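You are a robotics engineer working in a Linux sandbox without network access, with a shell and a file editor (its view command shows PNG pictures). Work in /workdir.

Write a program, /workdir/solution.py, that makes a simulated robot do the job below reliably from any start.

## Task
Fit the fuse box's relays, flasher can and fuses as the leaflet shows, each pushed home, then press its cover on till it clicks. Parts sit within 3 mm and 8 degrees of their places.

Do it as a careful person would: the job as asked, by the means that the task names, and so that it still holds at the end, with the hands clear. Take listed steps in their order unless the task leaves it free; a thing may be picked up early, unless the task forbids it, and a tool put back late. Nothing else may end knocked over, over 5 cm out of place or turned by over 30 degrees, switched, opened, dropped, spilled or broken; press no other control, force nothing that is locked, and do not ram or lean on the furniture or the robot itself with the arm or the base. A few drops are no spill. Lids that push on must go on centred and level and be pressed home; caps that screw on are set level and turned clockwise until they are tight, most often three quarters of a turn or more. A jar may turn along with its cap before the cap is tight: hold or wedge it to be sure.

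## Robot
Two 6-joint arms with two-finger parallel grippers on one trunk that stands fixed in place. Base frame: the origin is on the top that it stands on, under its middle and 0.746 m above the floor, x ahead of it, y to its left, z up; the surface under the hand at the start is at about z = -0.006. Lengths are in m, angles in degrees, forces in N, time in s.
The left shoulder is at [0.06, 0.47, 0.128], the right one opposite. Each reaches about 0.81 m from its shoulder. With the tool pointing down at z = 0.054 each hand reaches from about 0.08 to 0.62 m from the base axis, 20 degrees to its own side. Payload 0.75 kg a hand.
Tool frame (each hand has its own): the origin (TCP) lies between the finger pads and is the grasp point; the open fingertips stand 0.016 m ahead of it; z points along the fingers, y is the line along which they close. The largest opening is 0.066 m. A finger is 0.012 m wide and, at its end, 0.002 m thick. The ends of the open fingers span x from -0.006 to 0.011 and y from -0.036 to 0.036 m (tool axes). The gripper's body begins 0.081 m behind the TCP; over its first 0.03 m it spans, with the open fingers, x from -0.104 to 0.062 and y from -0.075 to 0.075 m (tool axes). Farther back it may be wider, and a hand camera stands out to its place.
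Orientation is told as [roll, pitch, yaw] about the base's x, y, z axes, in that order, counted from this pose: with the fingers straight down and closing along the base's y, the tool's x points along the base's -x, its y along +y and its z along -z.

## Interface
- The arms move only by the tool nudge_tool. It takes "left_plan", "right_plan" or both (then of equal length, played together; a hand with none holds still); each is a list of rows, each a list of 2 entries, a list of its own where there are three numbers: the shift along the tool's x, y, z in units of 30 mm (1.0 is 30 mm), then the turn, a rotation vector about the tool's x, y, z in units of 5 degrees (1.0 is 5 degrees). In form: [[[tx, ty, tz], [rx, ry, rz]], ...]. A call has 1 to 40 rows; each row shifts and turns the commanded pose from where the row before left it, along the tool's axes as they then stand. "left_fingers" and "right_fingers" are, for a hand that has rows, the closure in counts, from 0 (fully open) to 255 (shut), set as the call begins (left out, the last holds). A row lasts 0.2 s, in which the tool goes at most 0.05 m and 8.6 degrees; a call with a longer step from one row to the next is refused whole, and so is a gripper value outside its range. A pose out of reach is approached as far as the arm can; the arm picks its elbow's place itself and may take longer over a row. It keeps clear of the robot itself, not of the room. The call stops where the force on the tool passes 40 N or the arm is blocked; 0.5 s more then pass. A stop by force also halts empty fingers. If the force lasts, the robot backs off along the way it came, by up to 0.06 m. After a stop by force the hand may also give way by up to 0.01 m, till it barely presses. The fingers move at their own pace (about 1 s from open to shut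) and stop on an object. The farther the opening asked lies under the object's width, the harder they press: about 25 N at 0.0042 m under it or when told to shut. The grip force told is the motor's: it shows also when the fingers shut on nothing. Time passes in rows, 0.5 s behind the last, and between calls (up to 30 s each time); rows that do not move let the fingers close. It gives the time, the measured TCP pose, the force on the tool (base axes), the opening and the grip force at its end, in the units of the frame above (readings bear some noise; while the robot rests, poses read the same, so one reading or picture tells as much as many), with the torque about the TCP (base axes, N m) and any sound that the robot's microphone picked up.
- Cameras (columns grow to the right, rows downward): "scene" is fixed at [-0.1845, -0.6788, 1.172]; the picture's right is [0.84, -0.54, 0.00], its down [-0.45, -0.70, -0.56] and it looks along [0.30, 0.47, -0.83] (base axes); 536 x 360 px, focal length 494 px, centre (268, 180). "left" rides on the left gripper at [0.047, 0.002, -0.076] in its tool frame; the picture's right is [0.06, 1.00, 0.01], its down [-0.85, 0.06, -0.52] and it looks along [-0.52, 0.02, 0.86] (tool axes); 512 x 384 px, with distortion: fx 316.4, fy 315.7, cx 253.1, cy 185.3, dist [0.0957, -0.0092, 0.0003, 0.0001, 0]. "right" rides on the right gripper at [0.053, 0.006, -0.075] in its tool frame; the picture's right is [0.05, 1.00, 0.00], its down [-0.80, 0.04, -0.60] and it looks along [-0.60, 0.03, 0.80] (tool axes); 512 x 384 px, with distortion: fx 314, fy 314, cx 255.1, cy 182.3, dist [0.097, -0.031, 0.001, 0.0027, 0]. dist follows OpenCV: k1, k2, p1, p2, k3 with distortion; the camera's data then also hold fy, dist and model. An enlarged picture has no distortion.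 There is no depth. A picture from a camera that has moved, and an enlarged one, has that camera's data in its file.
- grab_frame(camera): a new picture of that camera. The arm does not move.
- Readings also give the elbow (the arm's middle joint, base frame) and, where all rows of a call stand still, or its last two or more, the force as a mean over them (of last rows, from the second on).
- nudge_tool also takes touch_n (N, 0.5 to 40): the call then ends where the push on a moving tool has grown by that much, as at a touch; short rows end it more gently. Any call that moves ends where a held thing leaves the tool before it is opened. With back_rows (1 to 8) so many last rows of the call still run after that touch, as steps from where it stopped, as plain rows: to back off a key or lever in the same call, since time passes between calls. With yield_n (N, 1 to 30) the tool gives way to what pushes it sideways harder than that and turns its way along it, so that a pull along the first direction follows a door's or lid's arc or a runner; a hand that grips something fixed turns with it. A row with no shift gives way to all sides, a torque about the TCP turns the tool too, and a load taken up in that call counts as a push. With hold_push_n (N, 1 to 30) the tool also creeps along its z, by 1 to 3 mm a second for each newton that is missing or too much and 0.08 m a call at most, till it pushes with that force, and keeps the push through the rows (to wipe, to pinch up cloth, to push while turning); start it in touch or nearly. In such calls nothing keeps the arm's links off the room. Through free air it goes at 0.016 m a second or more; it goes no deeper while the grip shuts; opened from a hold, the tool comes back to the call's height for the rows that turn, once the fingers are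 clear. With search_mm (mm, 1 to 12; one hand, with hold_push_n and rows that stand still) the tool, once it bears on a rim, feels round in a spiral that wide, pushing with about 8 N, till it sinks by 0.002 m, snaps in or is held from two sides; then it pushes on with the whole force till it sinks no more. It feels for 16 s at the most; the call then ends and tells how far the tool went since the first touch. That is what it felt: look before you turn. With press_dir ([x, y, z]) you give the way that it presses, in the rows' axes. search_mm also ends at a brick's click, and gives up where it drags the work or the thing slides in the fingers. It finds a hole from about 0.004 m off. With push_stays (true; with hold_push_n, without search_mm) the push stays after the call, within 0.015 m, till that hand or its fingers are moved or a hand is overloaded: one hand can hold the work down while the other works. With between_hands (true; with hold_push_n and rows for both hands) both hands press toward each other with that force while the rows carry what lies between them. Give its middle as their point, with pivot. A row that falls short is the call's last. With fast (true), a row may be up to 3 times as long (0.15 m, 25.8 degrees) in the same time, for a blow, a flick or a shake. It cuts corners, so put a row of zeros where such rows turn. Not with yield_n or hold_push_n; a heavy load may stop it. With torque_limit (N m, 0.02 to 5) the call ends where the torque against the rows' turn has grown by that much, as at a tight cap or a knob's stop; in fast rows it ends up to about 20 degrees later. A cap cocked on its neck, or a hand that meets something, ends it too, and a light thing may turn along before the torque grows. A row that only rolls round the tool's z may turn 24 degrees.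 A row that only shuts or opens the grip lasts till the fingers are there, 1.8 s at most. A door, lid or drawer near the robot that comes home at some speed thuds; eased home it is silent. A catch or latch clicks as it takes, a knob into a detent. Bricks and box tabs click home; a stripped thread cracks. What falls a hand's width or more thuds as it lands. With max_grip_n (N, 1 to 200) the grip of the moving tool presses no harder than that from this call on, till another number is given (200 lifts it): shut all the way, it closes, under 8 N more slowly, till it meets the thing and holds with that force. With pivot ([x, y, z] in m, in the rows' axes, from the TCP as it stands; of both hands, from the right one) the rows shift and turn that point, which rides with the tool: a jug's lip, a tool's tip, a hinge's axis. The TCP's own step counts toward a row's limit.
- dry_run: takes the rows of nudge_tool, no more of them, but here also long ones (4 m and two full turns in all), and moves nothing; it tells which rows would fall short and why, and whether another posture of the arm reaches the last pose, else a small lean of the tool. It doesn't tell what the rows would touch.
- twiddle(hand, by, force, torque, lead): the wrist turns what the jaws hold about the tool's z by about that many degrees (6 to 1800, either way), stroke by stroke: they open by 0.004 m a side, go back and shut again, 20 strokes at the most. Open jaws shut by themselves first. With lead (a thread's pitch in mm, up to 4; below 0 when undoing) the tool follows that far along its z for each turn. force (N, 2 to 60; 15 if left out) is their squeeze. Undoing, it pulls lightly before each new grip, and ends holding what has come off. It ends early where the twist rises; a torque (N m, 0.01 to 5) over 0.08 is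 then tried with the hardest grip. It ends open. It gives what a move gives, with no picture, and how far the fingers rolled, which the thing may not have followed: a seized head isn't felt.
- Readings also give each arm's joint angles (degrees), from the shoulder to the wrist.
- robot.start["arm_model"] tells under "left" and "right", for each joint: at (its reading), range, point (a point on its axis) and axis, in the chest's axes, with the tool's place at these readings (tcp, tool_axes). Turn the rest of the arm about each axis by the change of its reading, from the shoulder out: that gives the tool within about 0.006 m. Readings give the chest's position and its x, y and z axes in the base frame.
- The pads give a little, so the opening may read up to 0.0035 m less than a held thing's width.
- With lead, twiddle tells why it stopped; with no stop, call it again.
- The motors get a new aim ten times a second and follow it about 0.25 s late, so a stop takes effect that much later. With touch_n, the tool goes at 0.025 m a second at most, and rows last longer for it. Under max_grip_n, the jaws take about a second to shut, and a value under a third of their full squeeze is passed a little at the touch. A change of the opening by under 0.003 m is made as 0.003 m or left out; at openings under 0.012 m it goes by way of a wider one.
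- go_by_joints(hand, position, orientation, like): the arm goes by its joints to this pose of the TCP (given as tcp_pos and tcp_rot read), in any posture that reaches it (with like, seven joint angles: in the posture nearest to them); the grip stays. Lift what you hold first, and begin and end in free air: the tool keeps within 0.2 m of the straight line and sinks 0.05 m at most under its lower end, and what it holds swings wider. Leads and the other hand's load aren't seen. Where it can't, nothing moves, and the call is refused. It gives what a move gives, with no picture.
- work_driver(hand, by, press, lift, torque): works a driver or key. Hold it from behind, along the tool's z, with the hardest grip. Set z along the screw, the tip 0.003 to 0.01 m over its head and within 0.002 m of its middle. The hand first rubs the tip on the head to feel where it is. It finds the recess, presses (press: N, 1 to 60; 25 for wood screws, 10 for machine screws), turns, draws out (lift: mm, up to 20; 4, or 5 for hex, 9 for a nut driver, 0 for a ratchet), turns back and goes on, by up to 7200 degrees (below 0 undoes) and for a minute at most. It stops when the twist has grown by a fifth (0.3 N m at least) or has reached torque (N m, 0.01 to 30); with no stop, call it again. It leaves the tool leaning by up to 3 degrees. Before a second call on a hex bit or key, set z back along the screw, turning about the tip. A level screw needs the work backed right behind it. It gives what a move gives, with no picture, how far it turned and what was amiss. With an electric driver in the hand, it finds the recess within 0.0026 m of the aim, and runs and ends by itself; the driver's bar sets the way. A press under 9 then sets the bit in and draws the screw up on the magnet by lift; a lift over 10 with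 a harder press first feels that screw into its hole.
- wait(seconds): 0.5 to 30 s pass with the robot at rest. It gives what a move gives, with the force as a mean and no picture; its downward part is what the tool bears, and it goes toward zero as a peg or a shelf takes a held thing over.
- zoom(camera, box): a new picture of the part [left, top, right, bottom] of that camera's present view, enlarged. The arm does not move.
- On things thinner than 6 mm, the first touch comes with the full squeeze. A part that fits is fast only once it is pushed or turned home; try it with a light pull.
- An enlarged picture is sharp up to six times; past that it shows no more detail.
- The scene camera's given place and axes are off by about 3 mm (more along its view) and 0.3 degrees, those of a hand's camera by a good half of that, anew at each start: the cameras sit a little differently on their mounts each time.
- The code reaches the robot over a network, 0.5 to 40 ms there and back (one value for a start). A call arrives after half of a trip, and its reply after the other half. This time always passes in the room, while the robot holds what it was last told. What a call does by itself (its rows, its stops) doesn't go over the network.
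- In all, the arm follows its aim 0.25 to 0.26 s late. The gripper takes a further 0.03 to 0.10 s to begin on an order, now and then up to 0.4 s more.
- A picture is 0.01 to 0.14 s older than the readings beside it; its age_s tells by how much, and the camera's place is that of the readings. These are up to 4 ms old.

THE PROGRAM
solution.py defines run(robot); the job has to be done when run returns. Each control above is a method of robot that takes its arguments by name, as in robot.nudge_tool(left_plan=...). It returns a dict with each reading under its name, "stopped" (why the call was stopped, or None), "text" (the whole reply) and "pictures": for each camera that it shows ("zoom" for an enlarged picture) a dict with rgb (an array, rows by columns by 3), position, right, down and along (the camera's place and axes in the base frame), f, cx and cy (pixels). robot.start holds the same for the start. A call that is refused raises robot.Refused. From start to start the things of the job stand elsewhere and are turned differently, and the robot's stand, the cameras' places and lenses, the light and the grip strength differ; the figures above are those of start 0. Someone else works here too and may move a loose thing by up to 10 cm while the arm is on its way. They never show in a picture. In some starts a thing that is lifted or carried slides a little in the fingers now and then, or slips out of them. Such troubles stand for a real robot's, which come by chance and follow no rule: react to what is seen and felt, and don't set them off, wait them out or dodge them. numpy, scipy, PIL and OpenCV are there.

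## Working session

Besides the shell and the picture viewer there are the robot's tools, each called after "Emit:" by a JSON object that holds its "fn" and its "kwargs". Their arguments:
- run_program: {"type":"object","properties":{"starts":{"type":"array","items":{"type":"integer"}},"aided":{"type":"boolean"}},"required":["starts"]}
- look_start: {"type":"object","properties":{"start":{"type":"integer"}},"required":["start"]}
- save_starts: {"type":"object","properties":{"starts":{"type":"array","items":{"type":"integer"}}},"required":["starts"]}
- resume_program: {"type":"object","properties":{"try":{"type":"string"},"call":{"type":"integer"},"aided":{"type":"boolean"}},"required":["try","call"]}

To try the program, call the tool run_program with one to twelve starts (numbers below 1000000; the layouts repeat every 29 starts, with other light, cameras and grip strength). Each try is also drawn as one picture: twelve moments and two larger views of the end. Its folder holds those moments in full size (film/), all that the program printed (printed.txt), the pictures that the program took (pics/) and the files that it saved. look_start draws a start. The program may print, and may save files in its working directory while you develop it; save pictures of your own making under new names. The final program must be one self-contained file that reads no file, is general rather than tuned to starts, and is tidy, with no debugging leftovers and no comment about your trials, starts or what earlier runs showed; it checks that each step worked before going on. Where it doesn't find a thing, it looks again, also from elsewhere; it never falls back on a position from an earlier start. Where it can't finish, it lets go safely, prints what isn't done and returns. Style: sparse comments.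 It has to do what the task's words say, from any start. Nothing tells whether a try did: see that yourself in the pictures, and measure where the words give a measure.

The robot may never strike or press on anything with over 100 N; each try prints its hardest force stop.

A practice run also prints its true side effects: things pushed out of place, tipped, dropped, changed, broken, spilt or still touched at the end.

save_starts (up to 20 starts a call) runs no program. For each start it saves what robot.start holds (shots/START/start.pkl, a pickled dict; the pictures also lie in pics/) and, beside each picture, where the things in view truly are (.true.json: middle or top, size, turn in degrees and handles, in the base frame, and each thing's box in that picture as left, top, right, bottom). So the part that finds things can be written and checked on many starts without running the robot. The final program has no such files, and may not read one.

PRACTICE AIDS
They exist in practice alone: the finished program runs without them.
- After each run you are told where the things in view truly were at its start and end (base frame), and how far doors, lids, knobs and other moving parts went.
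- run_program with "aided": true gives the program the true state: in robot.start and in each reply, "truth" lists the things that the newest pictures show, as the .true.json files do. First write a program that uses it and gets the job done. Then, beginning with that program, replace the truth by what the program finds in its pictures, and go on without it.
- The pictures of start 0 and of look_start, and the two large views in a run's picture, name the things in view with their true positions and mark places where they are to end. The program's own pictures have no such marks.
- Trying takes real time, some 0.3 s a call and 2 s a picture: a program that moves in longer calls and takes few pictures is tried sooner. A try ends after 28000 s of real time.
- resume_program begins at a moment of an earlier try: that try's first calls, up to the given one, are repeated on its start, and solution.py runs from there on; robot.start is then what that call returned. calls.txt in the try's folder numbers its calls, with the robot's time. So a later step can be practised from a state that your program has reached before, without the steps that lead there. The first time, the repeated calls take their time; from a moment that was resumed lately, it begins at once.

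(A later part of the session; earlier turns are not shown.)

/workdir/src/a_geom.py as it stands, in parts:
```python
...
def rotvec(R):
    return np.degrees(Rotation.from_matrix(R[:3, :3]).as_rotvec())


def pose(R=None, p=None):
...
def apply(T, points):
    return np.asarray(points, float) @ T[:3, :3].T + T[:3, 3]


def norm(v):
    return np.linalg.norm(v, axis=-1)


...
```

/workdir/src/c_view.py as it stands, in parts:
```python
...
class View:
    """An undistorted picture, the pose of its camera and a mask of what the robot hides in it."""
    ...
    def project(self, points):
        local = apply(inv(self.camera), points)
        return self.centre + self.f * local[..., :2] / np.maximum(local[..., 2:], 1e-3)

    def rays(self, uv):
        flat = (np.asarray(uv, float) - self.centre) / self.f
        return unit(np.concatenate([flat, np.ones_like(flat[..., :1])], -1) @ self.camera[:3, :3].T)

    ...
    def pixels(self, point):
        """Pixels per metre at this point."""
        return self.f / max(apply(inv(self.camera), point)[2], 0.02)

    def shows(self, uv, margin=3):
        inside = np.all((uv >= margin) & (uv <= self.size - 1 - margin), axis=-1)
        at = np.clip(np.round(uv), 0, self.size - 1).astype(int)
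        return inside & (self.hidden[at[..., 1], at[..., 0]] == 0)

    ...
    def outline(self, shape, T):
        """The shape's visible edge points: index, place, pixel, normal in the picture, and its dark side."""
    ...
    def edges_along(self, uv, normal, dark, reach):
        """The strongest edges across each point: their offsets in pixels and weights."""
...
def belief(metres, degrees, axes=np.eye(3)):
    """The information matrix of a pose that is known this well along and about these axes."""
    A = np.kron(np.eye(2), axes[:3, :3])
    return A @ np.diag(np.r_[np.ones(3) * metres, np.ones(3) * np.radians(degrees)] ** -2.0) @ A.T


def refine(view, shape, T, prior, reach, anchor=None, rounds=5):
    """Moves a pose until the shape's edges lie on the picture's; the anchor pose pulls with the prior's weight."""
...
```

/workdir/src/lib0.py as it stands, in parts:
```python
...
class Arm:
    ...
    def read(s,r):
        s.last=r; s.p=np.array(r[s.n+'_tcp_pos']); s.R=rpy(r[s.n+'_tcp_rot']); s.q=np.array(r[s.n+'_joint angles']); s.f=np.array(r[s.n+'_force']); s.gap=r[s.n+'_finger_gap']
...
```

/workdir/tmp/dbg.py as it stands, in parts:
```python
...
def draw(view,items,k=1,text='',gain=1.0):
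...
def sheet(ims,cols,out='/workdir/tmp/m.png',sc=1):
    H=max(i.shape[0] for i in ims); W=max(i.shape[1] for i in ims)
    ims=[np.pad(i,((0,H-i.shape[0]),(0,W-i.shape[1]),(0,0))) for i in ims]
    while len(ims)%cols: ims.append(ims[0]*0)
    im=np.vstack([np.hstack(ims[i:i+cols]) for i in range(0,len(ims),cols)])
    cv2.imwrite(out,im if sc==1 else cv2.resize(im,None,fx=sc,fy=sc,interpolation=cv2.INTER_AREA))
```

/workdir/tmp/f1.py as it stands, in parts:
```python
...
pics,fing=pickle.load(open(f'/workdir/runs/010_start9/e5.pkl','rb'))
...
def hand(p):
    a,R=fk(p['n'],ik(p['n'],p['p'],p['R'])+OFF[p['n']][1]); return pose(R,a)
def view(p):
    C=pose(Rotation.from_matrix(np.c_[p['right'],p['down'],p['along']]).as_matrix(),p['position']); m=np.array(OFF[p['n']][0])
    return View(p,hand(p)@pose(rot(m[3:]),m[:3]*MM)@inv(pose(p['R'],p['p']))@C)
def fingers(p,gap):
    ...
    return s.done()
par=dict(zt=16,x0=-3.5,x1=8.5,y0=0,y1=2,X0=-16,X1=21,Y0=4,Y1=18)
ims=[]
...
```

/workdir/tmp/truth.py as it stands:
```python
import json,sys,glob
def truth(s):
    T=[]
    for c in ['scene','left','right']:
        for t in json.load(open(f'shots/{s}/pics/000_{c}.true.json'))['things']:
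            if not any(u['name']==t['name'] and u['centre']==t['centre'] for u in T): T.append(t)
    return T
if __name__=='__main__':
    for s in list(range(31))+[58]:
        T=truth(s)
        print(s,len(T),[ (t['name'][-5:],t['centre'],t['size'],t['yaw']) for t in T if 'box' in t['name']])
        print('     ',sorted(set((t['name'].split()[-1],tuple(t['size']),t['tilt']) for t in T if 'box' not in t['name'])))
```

View /workdir/start0/pics/000_scene.png

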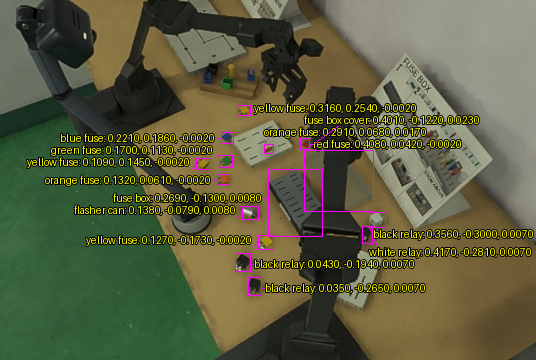

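```bash
cd /workdir && python tmp/mont.py 0 12 left; cat tmp/mont.py; cat tmp/cat.py; cat shots/9/pics/000_scene.true.json | head -c 3500; ls runs/009_start9 runs/009_start9/pics
```

```text
0 (384, 512, 3) [0.2967 0.0823 0.2871] [ 0.5112  0.0312 -0.859 ] 316.4
1 (384, 512, 3) [0.2829 0.2451 0.341 ] [ 0.5649  0.0553 -0.8233] 316.5
2 (384, 512, 3) [0.3155 0.205  0.2844] [ 0.576   0.0073 -0.8174] 300.8
3 (384, 512, 3) [0.3141 0.1987 0.2919] [ 0.5295  0.0768 -0.8449] 289.2
4 (384, 512, 3) [0.2636 0.1672 0.3316] [ 0.6043  0.0664 -0.794 ] 323.4
5 (384, 512, 3) [0.2252 0.2272 0.3866] [ 0.6258  0.1022 -0.7732] 281.1
6 (384, 512, 3) [0.2647 0.281  0.3273] [ 0.5612  0.0079 -0.8277] 310.6
7 (384, 512, 3) [0.3003 0.0554 0.2821] [ 0.5887  0.0278 -0.8079] 305.2
8 (384, 512, 3) [0.2335 0.2166 0.3663] [ 0.5733  0.0219 -0.8191] 290.1
9 (384, 512, 3) [0.3255 0.2425 0.285 ] [ 0.6213  0.0154 -0.7834] 317.9
10 (384, 512, 3) [0.3074 0.0305 0.2828] [ 0.5555  0.0619 -0.8293] 292.2
11 (384, 512, 3) [0.2811 0.1343 0.2862] [ 0.5933  0.0963 -0.7993] 324.7
import pickle,sys,numpy as np,cv2
def mont(ids,cam,out,cols=3):
    ims=[]
    for s in ids:
        d=pickle.load(open(f'shots/{s}/start.pkl','rb'))
        im=d['pictures'][cam]['rgb'][...,::-1].copy()
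        p=d['pictures'][cam]
        print(s,im.shape,p['position'],p['along'],p['f'])
        im=cv2.resize(im,(536,360))
        cv2.putText(im,str(s),(5,20),0,0.7,(0,255,255),2)
        ims.append(im)
    while len(ims)%cols: ims.append(ims[0]*0)
    cv2.imwrite(out,np.vstack([np.hstack(ims[i:i+cols]) for i in range(0,len(ims),cols)]))
if __name__=='__main__':
    mont(range(int(sys.argv[1]),int(sys.argv[2])),sys.argv[3],'tmp/m.png')
import sys,cv2,numpy as np
# usage: cat.py out cols scale files...
out=sys.argv[1]; cols=int(sys.argv[2]); sc=float(sys.argv[3])
ims=[]
for f in sys.argv[4:]:
    im=cv2.imread(f); im=cv2.resize(im,None,fx=sc,fy=sc,interpolation=cv2.INTER_CUBIC if sc>1 else cv2.INTER_AREA)
    cv2.putText(im,f.split('/')[-1][:-4],(3,14),0,0.45,(0,255,255),1)
    ims.append(im)
H=max(i.shape[0] for i in ims); W=max(i.shape[1] for i in ims)
ims=[np.pad(i,((0,H-i.shape[0]),(0,W-i.shape[1]),(0,0))) for i in ims]
while len(ims)%cols: ims.append(ims[0]*0)
cv2.imwrite(out,np.vstack([np.hstack(ims[i:i+cols]) for i in range(0,len(ims),cols)]))
{"time_s": 0.0, "things": [{"name": "fuse box", "centre": [0.25, -0.016, 0.01], "size": [0.202, 0.096, 0.028], "yaw": -82.0, "tilt": 0, "foot_top_z": [-0.004, 0.024], "box": [233, 174, 329, 257]}, {"name": "red fuse", "centre": [0.055, 0.093, -0.001], "size": [0.008, 0.028, 0.032], "yaw": 22.0, "tilt": 87, "foot_top_z": [-0.006, 0.004], "box": [283, 304, 304, 323]}, {"name": "yellow fuse", "centre": [0.386, 0.181, -0.001], "size": [0.008, 0.028, 0.032], "yaw": 119.0, "tilt": 87, "foot_top_z": [-0.006, 0.004], "box": [168, 205, 185, 221]}, {"name": "yellow fuse", "centre": [0.451, -0.003, -0.001], "size": [0.008, 0.028, 0.032], "yaw": -148.0, "tilt": 87, "foot_top_z": [-0.006, 0.004], "box": [222, 152, 238, 165]}, {"name": "green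 fuse", "centre": [0.16, -0.044, -0.001], "size": [0.008, 0.028, 0.032], "yaw": -46.0, "tilt": 87, "foot_top_z": [-0.006, 0.004], "box": [309, 231, 323, 246]}, {"name": "blue fuse", "centre": [0.161, -0.147, -0.001], "size": [0.008, 0.028, 0.032], "yaw": 119.0, "tilt": 87, "foot_top_z": [-0.006, 0.004], "box": [345, 207, 361, 223]}, {"name": "orange fuse", "centre": [0.144, 0.087, -0.001], "size": [0.008, 0.028, 0.032], "yaw": -36.0, "tilt": 87, "foot_top_z": [-0.006, 0.004], "box": [263, 268, 277, 284]}, {"name": "green fuse", "centre": [0.442, 0.089, -0.001], "size": [0.008, 0.028, 0.032], "yaw": -1.0, "tilt": 87, "foot_top_z": [-0.006, 0.004], "box": [192, 172, 208, 186]}, {"name": "yellow fuse", "centre": [0.385, 0.233, -0.001], "size": [0.008, 0.028, 0.032], "yaw": 63.0, "tilt": 87, "foot_top_z": [-0.006, 0.004], "box": [147, 218, 162, 231]}, {"name": "orange fuse", "centre": [0.384, 0.295, -0.001], "size": [0.008, 0.028, 0.032], "yaw": 73.0, "tilt": 87, "foot_top_z": [-0.006, 0.004], "box": [120, 231, 136, 246]}, {"name": "black relay", "centre": [0.379, -0.27, 0.009], "size": [0.026, 0.026, 0.034], "yaw": -47.0, "tilt": 90, "foot_top_z": [-0.004, 0.022], "box": [329, 123, 341, 139]}, {"name": "white relay", "centre": [0.284, -0.336, 0.009], "size": [0.026, 0.026, 0.034], "yaw": 166.0, "tilt": 90, "foot_top_z": [-0.004, 0.022], "box": [370, 133, 386, 150]}, {"name": "black relay", "centre": [0.478, -0.091, 0.009], "size": [0.026, 0.026, 0.034], "yaw": -123.0, "tilt": 90, "foot_top_z": [-0.004, 0.022], "box": [248, 128, 261, 142]}, {"name": "flasher can", "centre": [0.204, -0.294, 0.009], "size": [0.028, 0.028, 0.039], "yaw": -34.0, "tilt": 92, "foot_top_z": [-0.005, 0.024], "box": [382, 161, 396, 179]}, {"name": "black relay", "centre": [0.138, -0.241, 0.009], "size":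 [0.026, 0.026, 0.034], "yaw": -46.0, "tilt": 90, "foot_top_z": [-0.004, 0.022], "box": [384, 192, 399, 210]}, {"name": "fuse box cover", "centre": [0.363, 0.014, 0.025], "size": [0.201, 0.095, 0.058], "yaw": -81.0, "tilt": 0, "foot_top_z": [-0.004, 0.054], "box": [195, 143, 289, 224]}]}runs/009_start9:
calls.txt
e4.pkl
film
film.png
pics
printed.txt
solution.py

runs/009_start9/pics:
000_left.json
000_left.png
000_right.json
000_right.png
000_scene.json
000_scene.png
004_zoom.json
004_zoom.png
009_zoom.json
009_zoom.png
014_zoom.json
014_zoom.png
019_zoom.json
019_zoom.png
026_zoom.json
026_zoom.png
031_zoom.json
031_zoom.png
032_zoom.json
032_zoom.png
037_zoom.json
037_zoom.png
041_zoom.json
041_zoom.png
046_zoom.json
046_zoom.png
051_zoom.json
051_zoom.png
056_zoom.json
056_zoom.png
061_zoom.json
061_zoom.png
067_zoom.json
067_zoom.png
072_zoom.json
072_zoom.png
077_zoom.json
077_zoom.png
081_zoom.json
081_zoom.png
087_zoom.json
087_zoom.png
```

View /workdir/tmp/m.png

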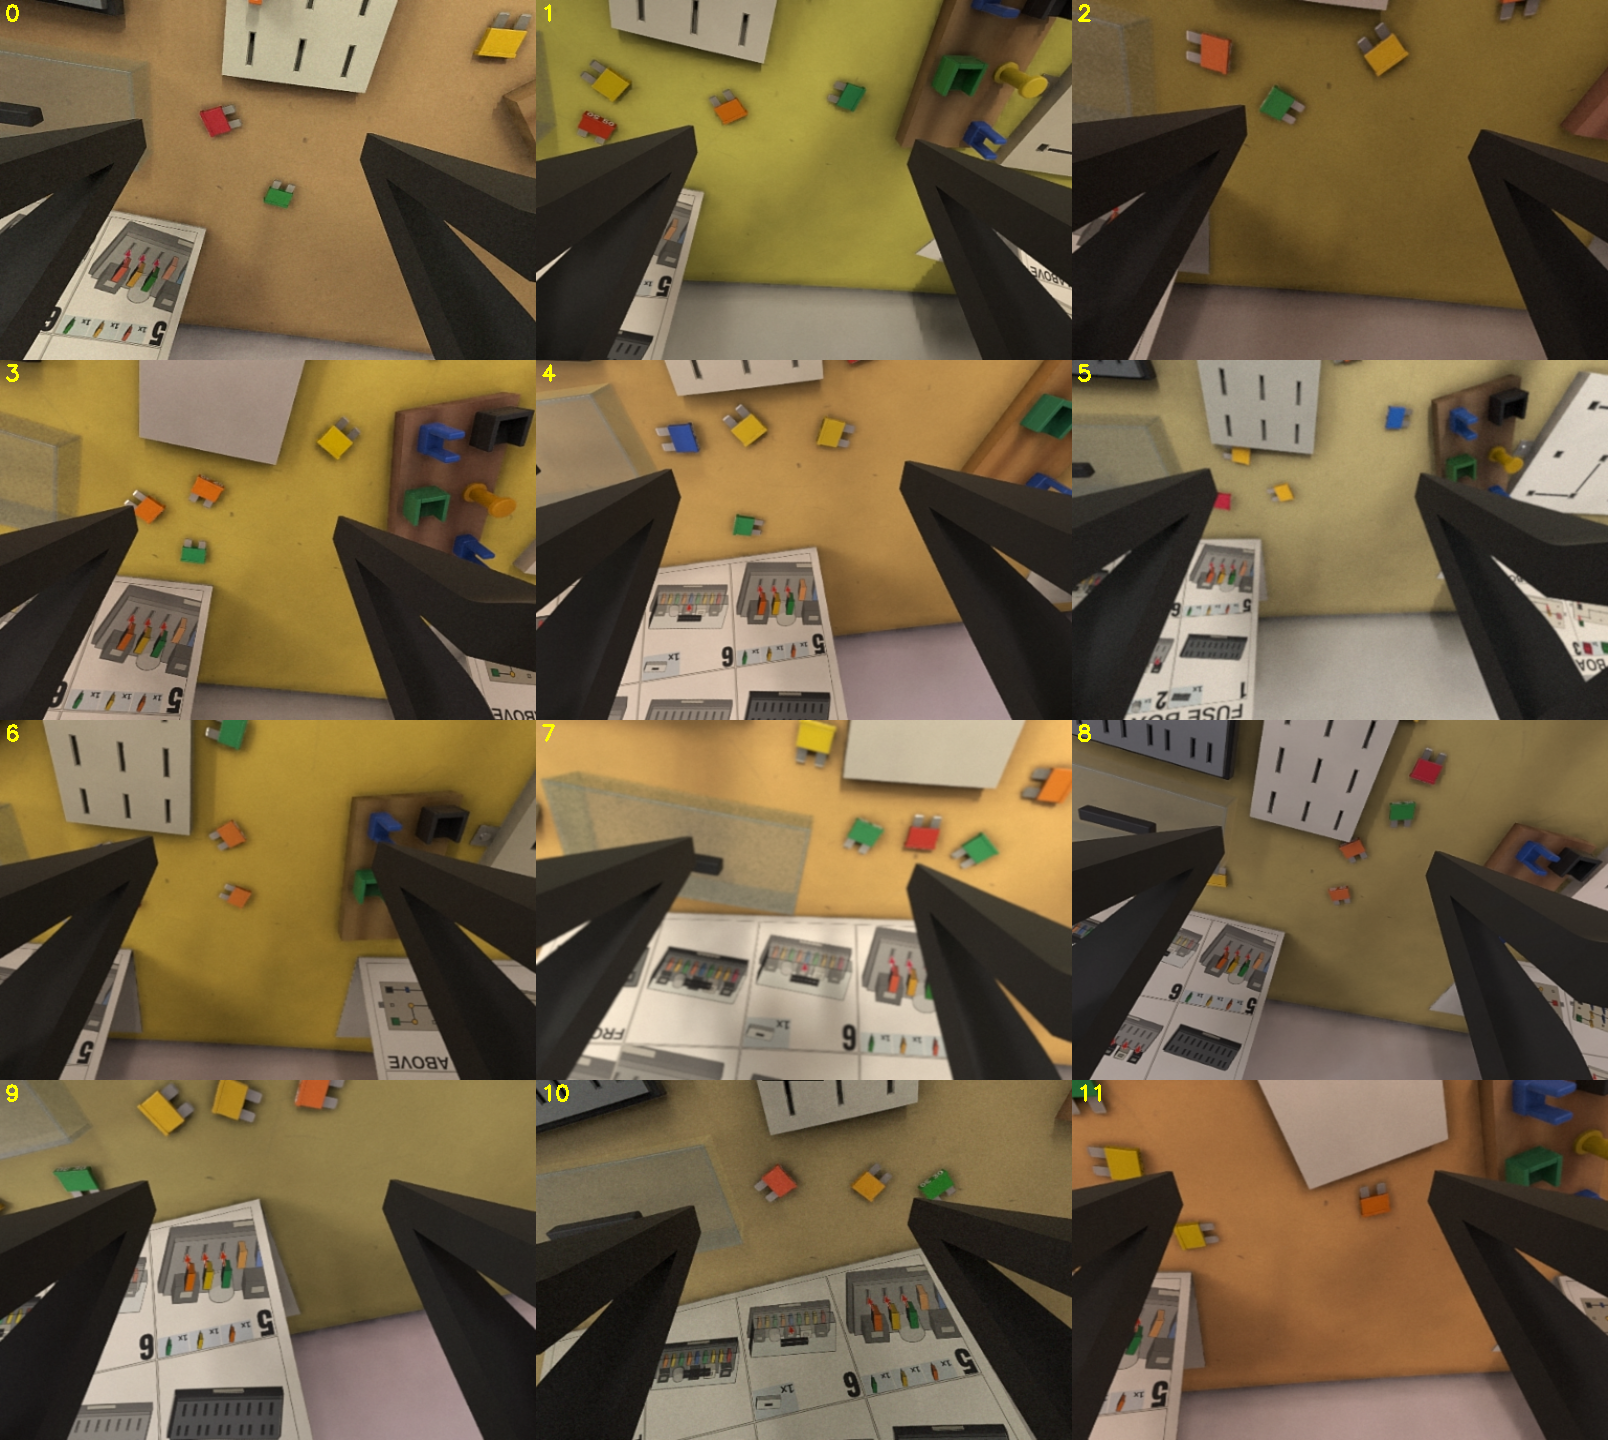

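```bash
cd /workdir && cat > tmp/f2.py <<'EOF'
exec(open('/workdir/tmp/f1.py').read().split('par=dict')[0])
par=dict(zt=16,x0=-3.5,x1=8.5,y0=0,y1=1.5,X0=-18,X1=17,Y0=4,Y1=18)
class Two:
    pass
items=[(fing[k][i],fing[k][j]) for k in (0,1,2,3) for i in (0,1) for j in (0,1)]+[(a,a) for a in pics if a['kind']=='fing' and a['gap']>0.01]
free=['x0','x1','y0','y1','X0','X1','Y0','Y1','zt']
views=[view(a) for a,b in items]; T0=[hand(b) for a,b in items]; Ts=list(T0)
pris=[belief(0.0004,0.15) if a is b else belief(0.002,0.5) for a,b in items]
for it in range(8):
    rows=[];res=[]
    for i,((a,b),v) in enumerate(zip(items,views)):
        sh=fingers(par,b['gap']); Ts[i]=T=refine(v,sh,Ts[i],pris[i]*30,0.002 if it<3 else 0.0007,anchor=T0[i]).T
        alt=[fingers({**par,k:par[k]+1e-3},b['gap']) for k in free]
        idx,P,uv,n,dark=v.outline(sh,T); sg=max(1.0,5/(1+it))
        o,w=v.edges_along(uv,n,dark,int(3*sg)+2); l=w*np.exp(-.5*(o/sg)**2); t=(l*o).sum(1)/(l.sum(1)+1e-12); tr=np.sqrt(l.sum(1)/(l.sum(1)+0.15))*v.shows(uv)
        J=np.zeros((len(uv),len(free)+6*len(views)))
        for k,al in enumerate(alt):
            if len(al.point)!=len(sh.point): continue
            d=al.point[idx]-sh.point[idx]; J[:,k]=((v.project(P+d@T[:3,:3].T)-uv)*n).sum(1)/1e-3
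        Pr=np.zeros((6,J.shape[1])); pr=np.sqrt(np.diag(pris[i])*100)*np.r_[[1e-3]*3,[1e-2]*3]; mid=apply(T,sh.centre)
        for k in range(6):
            d=np.eye(3)[k]*1e-6 if k<3 else np.cross(np.eye(3)[k-3],P-mid)*1e-5
            J[:,len(free)+6*i+k]=((v.project(P+d)-uv)*n).sum(1)/1e-3; Pr[k,len(free)+6*i+k]=pr[k]
        away=np.r_[(mid-apply(T0[i],sh.centre))*1e3,np.radians(rotvec(T@inv(T0[i])))*100]
        rows+= [J*tr[:,None],Pr]; res+=[t*tr,-pr*away]
    A=np.vstack(rows); bb=np.concatenate(res); d=np.linalg.solve(A.T@A+np.eye(A.shape[1])*0.05,A.T@bb)
    for k,x in zip(free,d): par[k]+=x
    print({k:round(float(x),2) for k,x in par.items()},bb.std().round(2))
for (a,b),T,t0 in zip(items,Ts,T0): D=inv(t0)@T; print(a['n'],b['n'],b['gap'],D[:3,3]*1000,rotvec(D))
sheet([draw(views[i],[(fingers(par,items[i][1]['gap']),Ts[i])],k=3,gain=2)[:800,300:1300] for i in (0,13,14,16)],2,sc=0.75)
EOF
python tmp/f2.py
```

```text
{'zt': 16.0, 'x0': -2.48, 'x1': 7.95, 'y0': 0.09, 'y1': 1.35, 'X0': -17.77, 'X1': 16.04, 'Y0': 4.37, 'Y1': 19.69} 1.85
{'zt': 15.99, 'x0': -2.29, 'x1': 7.78, 'y0': 0.13, 'y1': 1.6, 'X0': -17.74, 'X1': 15.77, 'Y0': 4.44, 'Y1': 20.15} 0.84
{'zt': 16.04, 'x0': -2.28, 'x1': 7.73, 'y0': 0.16, 'y1': 1.66, 'X0': -17.79, 'X1': 15.68, 'Y0': 4.48, 'Y1': 20.33} 0.67
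{'zt': 16.16, 'x0': -2.28, 'x1': 7.67, 'y0': 0.18, 'y1': 1.67, 'X0': -17.92, 'X1': 15.66, 'Y0': 4.5, 'Y1': 20.37} 0.6
{'zt': 16.23, 'x0': -2.32, 'x1': 7.64, 'y0': 0.18, 'y1': 1.67, 'X0': -18.07, 'X1': 15.67, 'Y0': 4.55, 'Y1': 20.33} 0.56
{'zt': 16.23, 'x0': -2.32, 'x1': 7.64, 'y0': 0.18, 'y1': 1.67, 'X0': -18.09, 'X1': 15.68, 'Y0': 4.56, 'Y1': 20.31} 0.56
{'zt': 16.23, 'x0': -2.32, 'x1': 7.64, 'y0': 0.18, 'y1': 1.67, 'X0': -18.1, 'X1': 15.68, 'Y0': 4.56, 'Y1': 20.31} 0.56
{'zt': 16.23, 'x0': -2.32, 'x1': 7.64, 'y0': 0.18, 'y1': 1.67, 'X0': -18.1, 'X1': 15.68, 'Y0': 4.56, 'Y1': 20.31} 0.56
right right 0.0224 [ 0.02 -0.01  0.02] [ 0.    0.   -0.01]
right left 0.0269 [-0.1   0.58 -0.66] [ 0.02  0.   -0.  ]
left right 0.0224 [0. 0. 0.] [0. 0. 0.]
left left 0.0269 [ 0.    0.1  -0.02] [-0. -0.  0.]
right right 0.0224 [0.05 0.15 0.04] [ 0.   -0.   -0.01]
right left 0.0269 [-0.05  0.38 -0.7 ] [0.04 0.   0.01]
left right 0.0224 [0. 0. 0.] [0. 0. 0.]
left left 0.0269 [-0.    0.11 -0.02] [-0. -0.  0.]
right right 0.0224 [-0.03  0.07  0.  ] [ 0.   -0.   -0.01]
right left 0.0269 [ 0.08  0.26 -0.6 ] [0.04 0.   0.03]
left right 0.0224 [-0.35  0.32  1.02] [ 0.   -0.01  0.01]
left left 0.0269 [-0.    0.1  -0.02] [-0. -0.  0.]
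right right 0.0224 [-0.02  0.07  0.01] [ 0. -0. -0.]
right left 0.0269 [ 0.21 -0.1  -0.61] [0.05 0.   0.04]
left right 0.0224 [-0.04  0.39  1.05] [-0.01 -0.02  0.  ]
left left 0.0269 [ 0.    0.11 -0.02] [-0. -0.  0.]
left left 0.066 [-0.14  0.07 -0.03] [ 0.    0.   -0.01]
right right 0.066 [0.12 0.12 0.03] [ 0.   -0.   -0.02]
left left 0.033 [-0.11  0.32 -0.06] [-0.    0.   -0.01]
right right 0.033 [0.09 0.16 0.05] [ 0.   -0.   -0.01]
```

View /workdir/tmp/m.png

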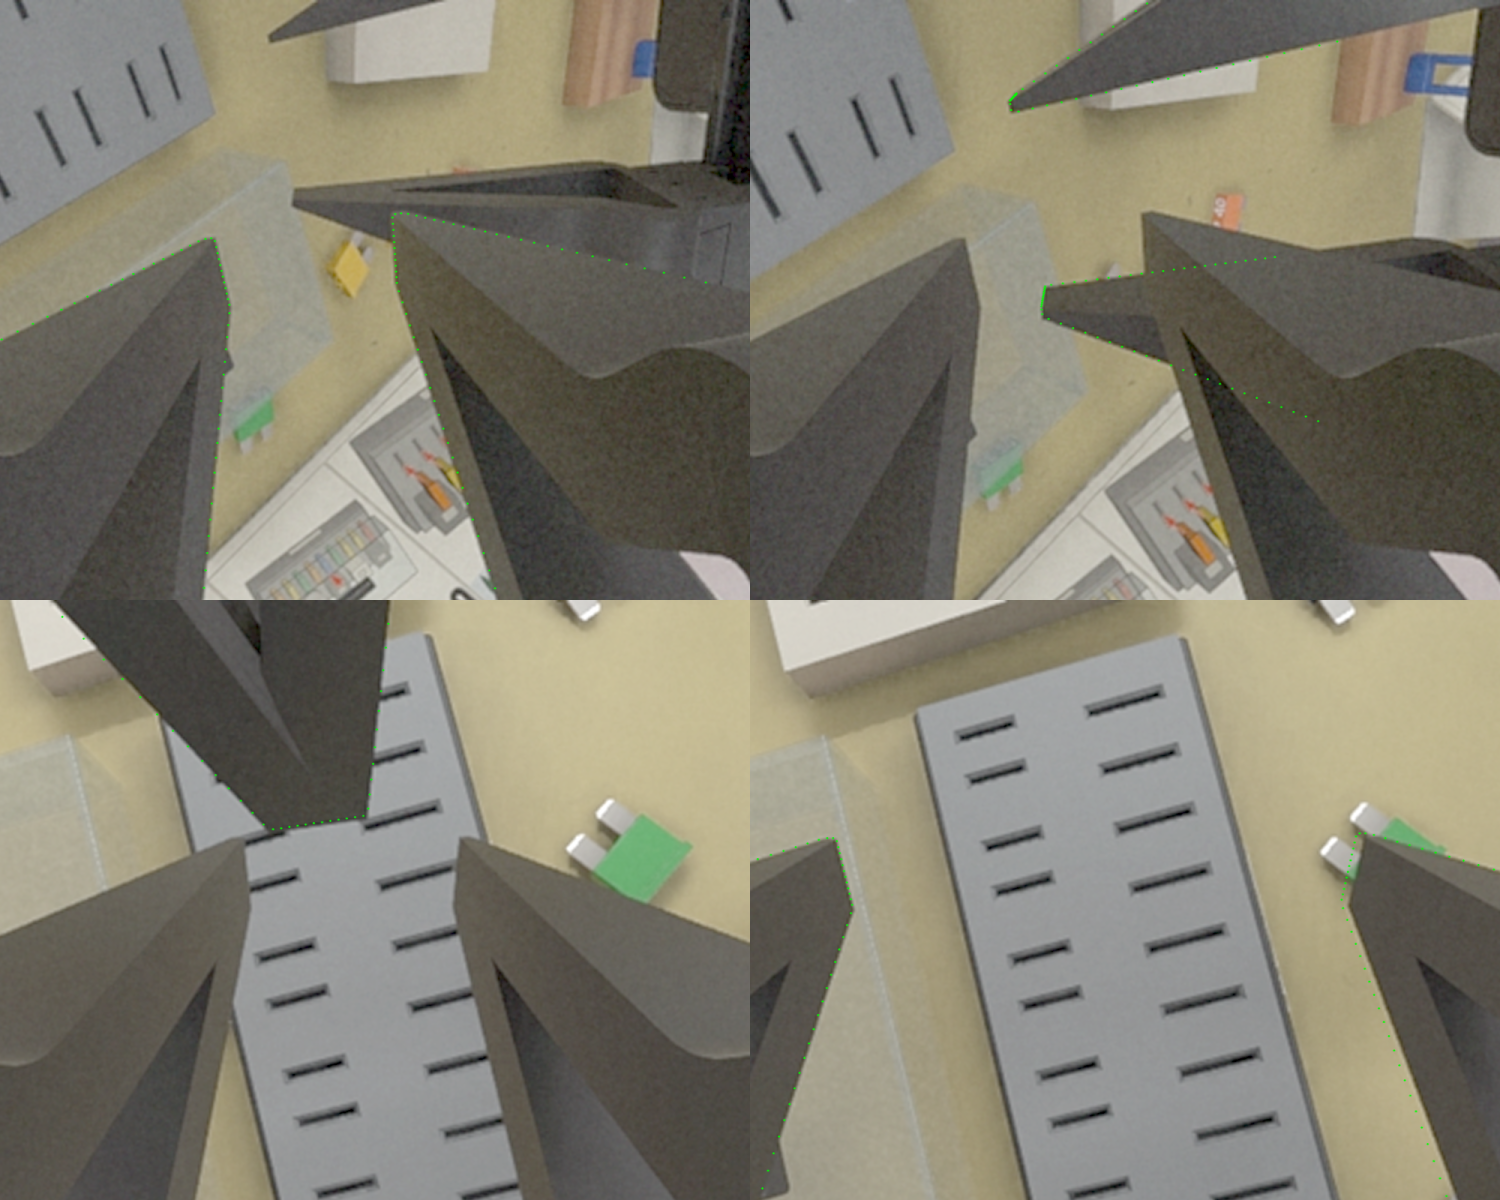

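```bash
cd /workdir && python - <<'EOF'
import pickle,numpy as np,sys
sys.path.insert(0,'tmp')
from truth import truth
np.set_printoptions(suppress=True,precision=4,linewidth=200)
pics=pickle.load(open('runs/009_start9/e4.pkl','rb'))
for p in pics[5:7]: print({k:v for k,v in p.items() if k in('position','right','along','f','cx','cy','age_s')},p['rgb'].shape)
d=pickle.load(open('shots/9/start.pkl','rb')); print(d.keys()); print({k:v for k,v in d['pictures']['left'].items() if k!='rgb'})
S={'l':np.array([.06,.47]),'r':np.array([.06,-.47])}
for s in range(29):
    T=truth(s); b=[t for t in T if t['name']=='fuse box']
    if not b: continue
    b=b[0]; P=[t for t in T if t['name'].split()[-1] in('fuse','relay','can')]
    dm=sorted([round(min(np.linalg.norm(np.array(t['centre'][:2])-v) for v in S.values()),3) for t in P])
    print(s,len(P),b['centre'][:2],b['yaw'],'far',np.array(dm[-2:]),'near',dm[0],'mast',round(min(np.hypot(*t['centre'][:2]) for t in P),3),[(t['centre'][:2],t['yaw']) for t in T if 'cover' in t['name']][:1])
print(set(t['name'] for s in range(29) for t in truth(s)))
EOF
python tmp/mont.py 12 24 scene >/dev/null
```

```text
{'position': array([ 0.2448, -0.0525,  0.189 ]), 'right': array([-0.0076,  0.9995,  0.0294]), 'along': array([ 0.3256,  0.0304, -0.945 ]), 'f': 517.3, 'cx': 263.2, 'cy': 308.7, 'age_s': 0.089} (384, 512, 3)
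{'position': array([ 0.2448, -0.0525,  0.1889]), 'right': array([-0.0076,  0.9995,  0.0295]), 'along': array([ 0.3256,  0.0304, -0.945 ]), 'f': 1520.1, 'cx': 276.7, 'cy': 655.7, 'age_s': 0.066} (384, 512, 3)
dict_keys(['stopped', 'text', 'clock', 'left_tcp_pos', 'left_tcp_rot', 'left_force', 'left_wrist_torque', 'left_finger_gap', 'left_gripper_force', 'left_joint angles', 'left_elbow', 'right_tcp_pos', 'right_tcp_rot', 'right_force', 'right_wrist_torque', 'right_finger_gap', 'right_gripper_force', 'right_joint angles', 'right_elbow', 'chest position', 'chest axes', 'pictures', 'arm_model'])
{'position': array([0.3255, 0.2425, 0.285 ]), 'right': array([0.0066, 0.9997, 0.0249]), 'down': array([ 0.7836, -0.0206,  0.621 ]), 'along': array([ 0.6213,  0.0154, -0.7834]), 'f': 317.9, 'cx': 257.6, 'cy': 192.6, 'fy': 317.8, 'dist': array([ 0.1   , -0.0098, -0.0003, -0.0026,  0.    ]), 'model': 'radial', 'age_s': 0.078}
0 14 [0.269, -0.13] -94.0 far [0.552 0.566] near 0.207 mast 0.145 [([0.401, -0.122], 86.0)]
1 14 [0.231, -0.01] -93.0 far [0.508 0.567] near 0.145 mast 0.086 [([0.395, -0.046], 76.0)]
2 14 [0.27, -0.031] -98.0 far [0.477 0.486] near 0.215 mast 0.111 [([0.396, -0.042], -101.0)]
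3 14 [0.275, -0.058] -93.0 far [0.541 0.554] near 0.242 mast 0.122 [([0.407, -0.053], -105.0)]
4 14 [0.206, -0.023] 2.0 far [0.507 0.549] near 0.212 mast 0.161 [([0.398, -0.062], -79.0)]
5 13 [0.257, -0.015] -89.0 far [0.54  0.618] near 0.245 mast 0.132 [([0.394, -0.024], -88.0)]
6 13 [0.201, 0.002] -148.0 far [0.572 0.601] near 0.275 mast 0.131 [([0.39, -0.055], -95.0)]
7 13 [0.258, -0.102] -87.0 far [0.497 0.498] near 0.237 mast 0.166 [([0.428, -0.045], -92.0)]
8 14 [0.251, 0.018] -102.0 far [0.569 0.574] near 0.218 mast 0.139 [([0.371, -0.001], -103.0)]
9 14 [0.25, -0.016] -82.0 far [0.564 0.609] near 0.227 mast 0.108 [([0.363, 0.014], -81.0)]
10 14 [0.301, -0.145] -75.0 far [0.551 0.553] near 0.234 mast 0.179 [([0.414, -0.102], -81.0)]
11 14 [0.231, -0.014] -100.0 far [0.556 0.577] near 0.156 mast 0.121 [([0.398, -0.134], -107.0)]
12 13 [0.272, -0.035] 85.0 far [0.574 0.597] near 0.203 mast 0.129 [([0.388, -0.044], -97.0)]
13 14 [0.201, 0.026] -25.0 far [0.497 0.543] near 0.192 mast 0.14 [([0.389, -0.01], -95.0)]
14 14 [0.292, -0.022] -93.0 far [0.655 0.658] near 0.232 mast 0.13 [([0.42, -0.046], -103.0)]
15 14 [0.245, -0.028] -87.0 far [0.51  0.557] near 0.2 mast 0.076 [([0.373, -0.076], -91.0)]
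16 14 [0.263, 0.07] -83.0 far [0.479 0.532] near 0.152 mast 0.131 [([0.384, 0.065], -83.0)]
17 14 [0.282, -0.239] -158.0 far [0.516 0.566] near 0.177 mast 0.08 [([0.464, -0.245], 96.0)]
18 14 [0.125, 0.029] -84.0 far [0.503 0.521] near 0.121 mast 0.108 [([0.367, -0.124], 85.0)]
19 12 [0.203, -0.176] -85.0 far [0.588 0.624] near 0.166 mast 0.176 [([0.43, -0.182], -81.0)]
20 14 [0.196, -0.102] 150.0 far [0.525 0.566] near 0.149 mast 0.095 [([0.372, -0.116], -81.0)]
21 14 [0.232, 0.008] -98.0 far [0.454 0.518] near 0.203 mast 0.12 [([0.352, -0.005], -100.0)]
22 13 [0.293, 0.019] -81.0 far [0.489 0.548] near 0.239 mast 0.135 [([0.405, 0.06], -80.0)]
23 13 [0.169, 0.035] -90.0 far [0.484 0.49 ] near 0.141 mast 0.219 [([0.413, 0.002], -83.0)]
24 14 [0.28, 0.025] -80.0 far [0.466 0.505] near 0.189 mast 0.097 [([0.406, -0.006], -90.0)]
25 14 [0.242, -0.061] -98.0 far [0.571 0.588] near 0.243 mast 0.086 [([0.362, -0.079], -99.0)]
26 13 [0.236, -0.01] -99.0 far [0.505 0.519] near 0.231 mast 0.123 [([0.452, 0.112], -101.0)]
27 14 [0.264, -0.002] -86.0 far [0.466 0.509] near 0.233 mast 0.093 [([0.397, 0.03], -76.0)]
28 12 [0.249, -0.046] -82.0 far [0.462 0.477] near 0.273 mast 0.131 [([0.399, 0.005], 90.0)]
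{'black relay', 'relay block', 'green connector holder', 'orange fuse', 'fuse block', 'flasher can', 'red fuse', 'white relay', 'blue fuse', 'yellow fuse', 'routing fork', 'fuse box', 'green fuse', 'fuse box cover'}
```

View /workdir/tmp/m.png

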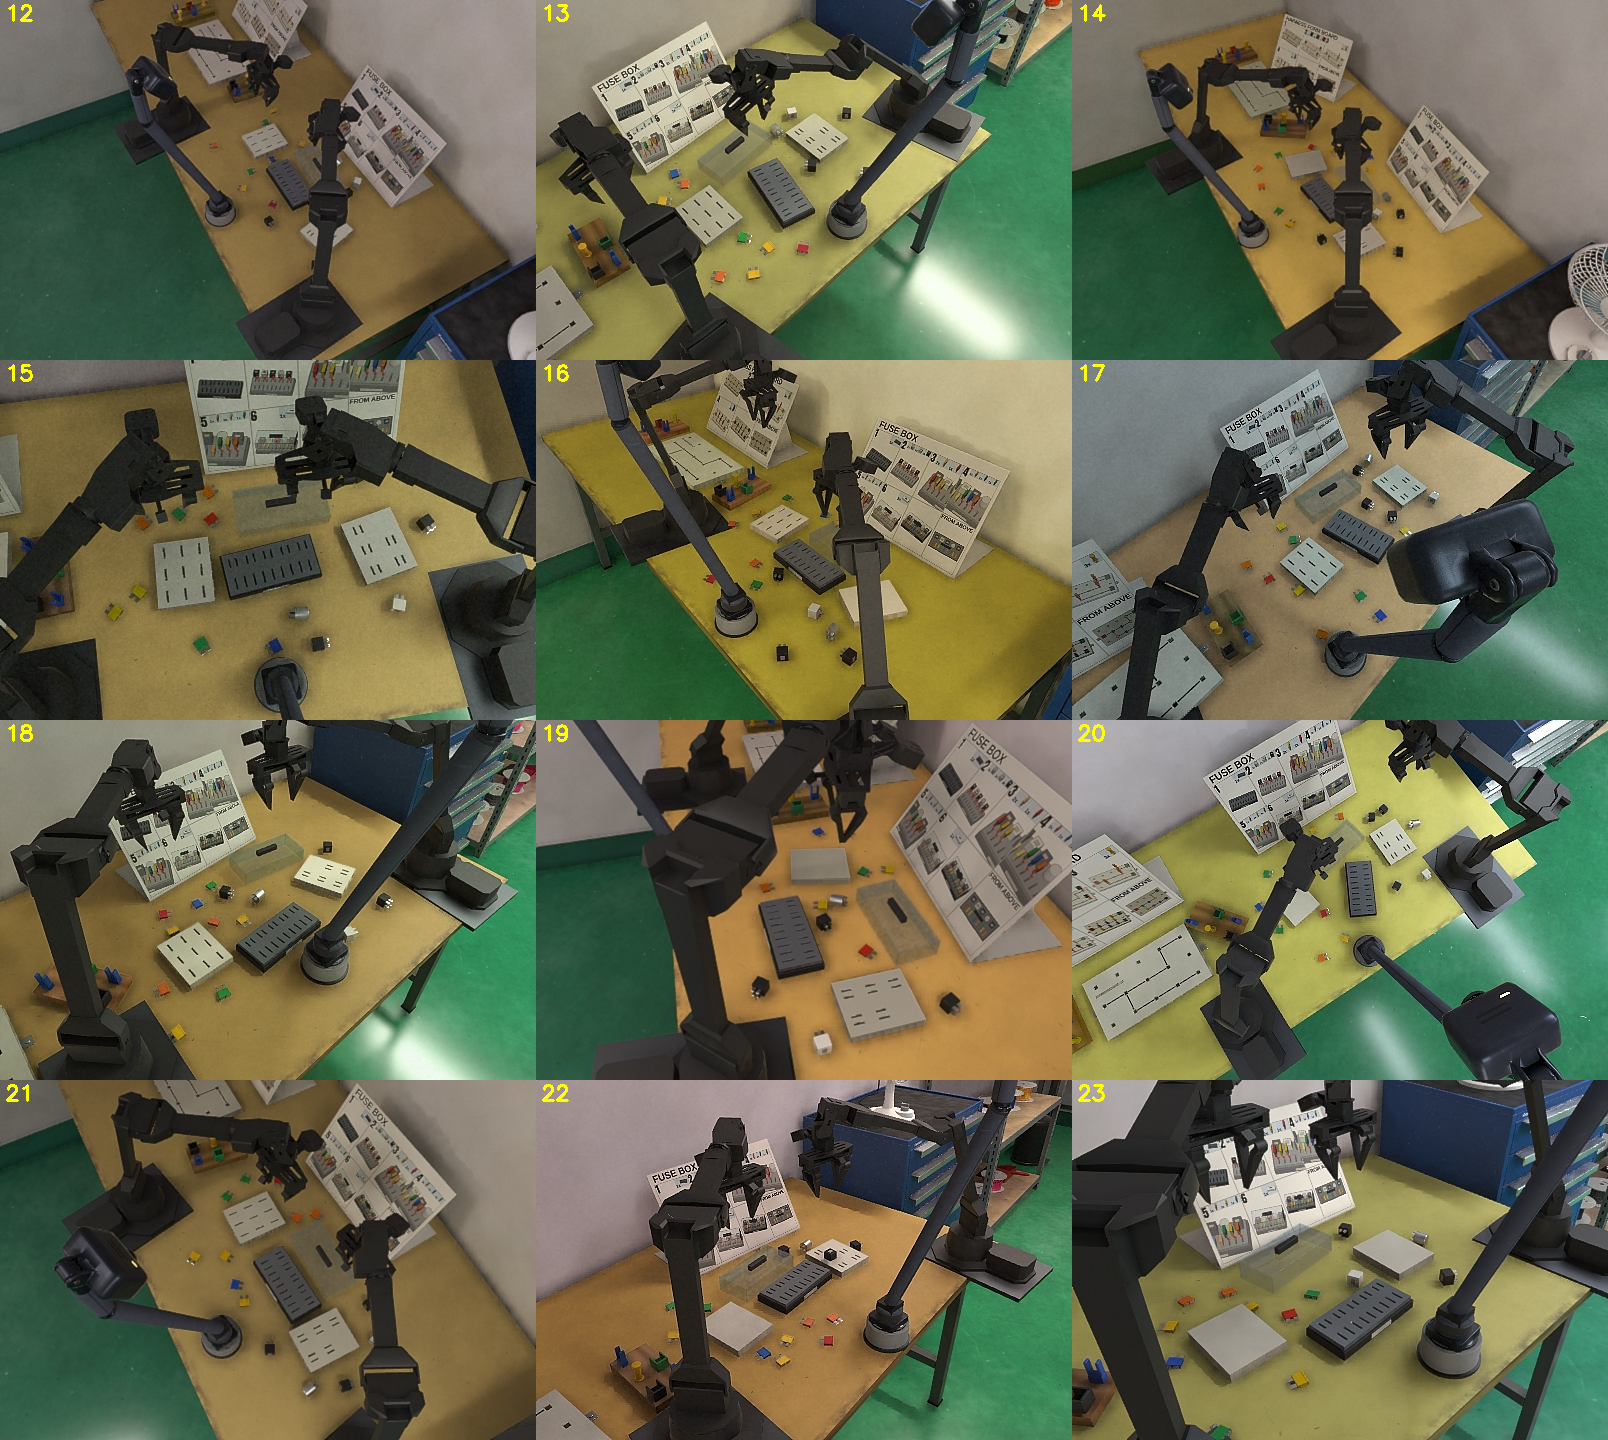

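```bash
cd /workdir && cat > tmp/mast.py <<'EOF'
for f in ('src/a_geom','src/b_shape','src/c_view','tmp/dbg'): exec(open(f'/workdir/{f}.py').read())
def sv(s):
    p=pickle.load(open(f'shots/{s}/start.pkl','rb'))['pictures']['scene']; return View(p,pose(np.c_[p['right'],p['down'],p['along']],p['position']))
def tri(obs):
    A=np.zeros((3,3));b=np.zeros(3)
    for s,uv in obs:
        v=sv(s); r=v.rays(uv); M=np.eye(3)-np.outer(r,r); A+=M; b+=M@v.camera[:3,3]
    return np.linalg.solve(A,b)*1000
print(tri([(12,(143,118)),(14,(95,130)),(13,(952-536,85)),(16,(630-536,425-360))]))
print(tri([(12,(213,197)),(14,(1246-1072,217)),(13,(856-536,198)),(22,(897-536,1308-1080)),(23,(1457-1072,1312-1080)),(18,(335,935-720))]))
ims=[]
balls=[((0,0,0.02),0.05),((0,0,0.06),0.036)]+[(np.array([0,0,0.08])+t*np.array([-0.19,0,0.42]),0.022) for t in np.linspace(0,1,12)]
for s in (23,22,18,16,15,12):
    v=sv(s); im=draw(v,[],1,gain=1.6)
    for c,r in balls: cv2.circle(im,tuple(v.project(np.array(c,float)).astype(int).tolist()),int(r*v.pixels(np.array(c,float))),(0,255,0))
    for sg in (-1,1):
        for c,r in (((0.06,0.47*sg,0.04),0.075),((0.06,0.47*sg,0.11),0.07)): cv2.circle(im,tuple(v.project(np.array(c,float)).astype(int).tolist()),int(r*v.pixels(np.array(c,float))),(0,0,255))
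    ims.append(im)
sheet(ims,3)
EOF
python tmp/mast.py; python - <<'EOF'
import sys; sys.path.insert(0,'/workdir/tmp')
import os; os.chdir('/workdir')
from truth import truth
import numpy as np
for s in (5,6,9,12,14,19,25):
    for t in truth(s):
        c=np.array(t['centre'][:2]); d=min((np.linalg.norm(c-[.06,y]),np.degrees(np.arctan2(c[1]-y,c[0]-.06))) for y in(.47,-.47))
        if d[0]>0.585: print(s,t['name'],t['centre'],t['yaw'],np.round(d,3))
EOF
```

```text
[-160.      7.54  562.84]
[-14.33   2.34 102.51]
5 green fuse [0.489, 0.025, -0.005] -80.0 [  0.618 -46.049]
6 yellow fuse [0.496, 0.057, -0.001] -44.0 [  0.601 -43.448]
9 yellow fuse [0.451, -0.003, -0.001] -148.0 [ 0.609 50.062]
12 flasher can [0.48, -0.046, 0.012] -88.0 [ 0.597 45.272]
14 yellow fuse [0.523, 0.002, 0.002] 141.0 [  0.658 -45.308]
14 blue fuse [0.571, 0.061, 0.002] 59.0 [  0.655 -38.673]
19 yellow fuse [0.472, -0.001, -0.002] 162.0 [ 0.624 48.702]
19 green fuse [0.416, -0.002, -0.002] -43.0 [ 0.588 52.74 ]
25 yellow fuse [0.467, 0.045, -0.001] -110.0 [  0.588 -46.239]
```

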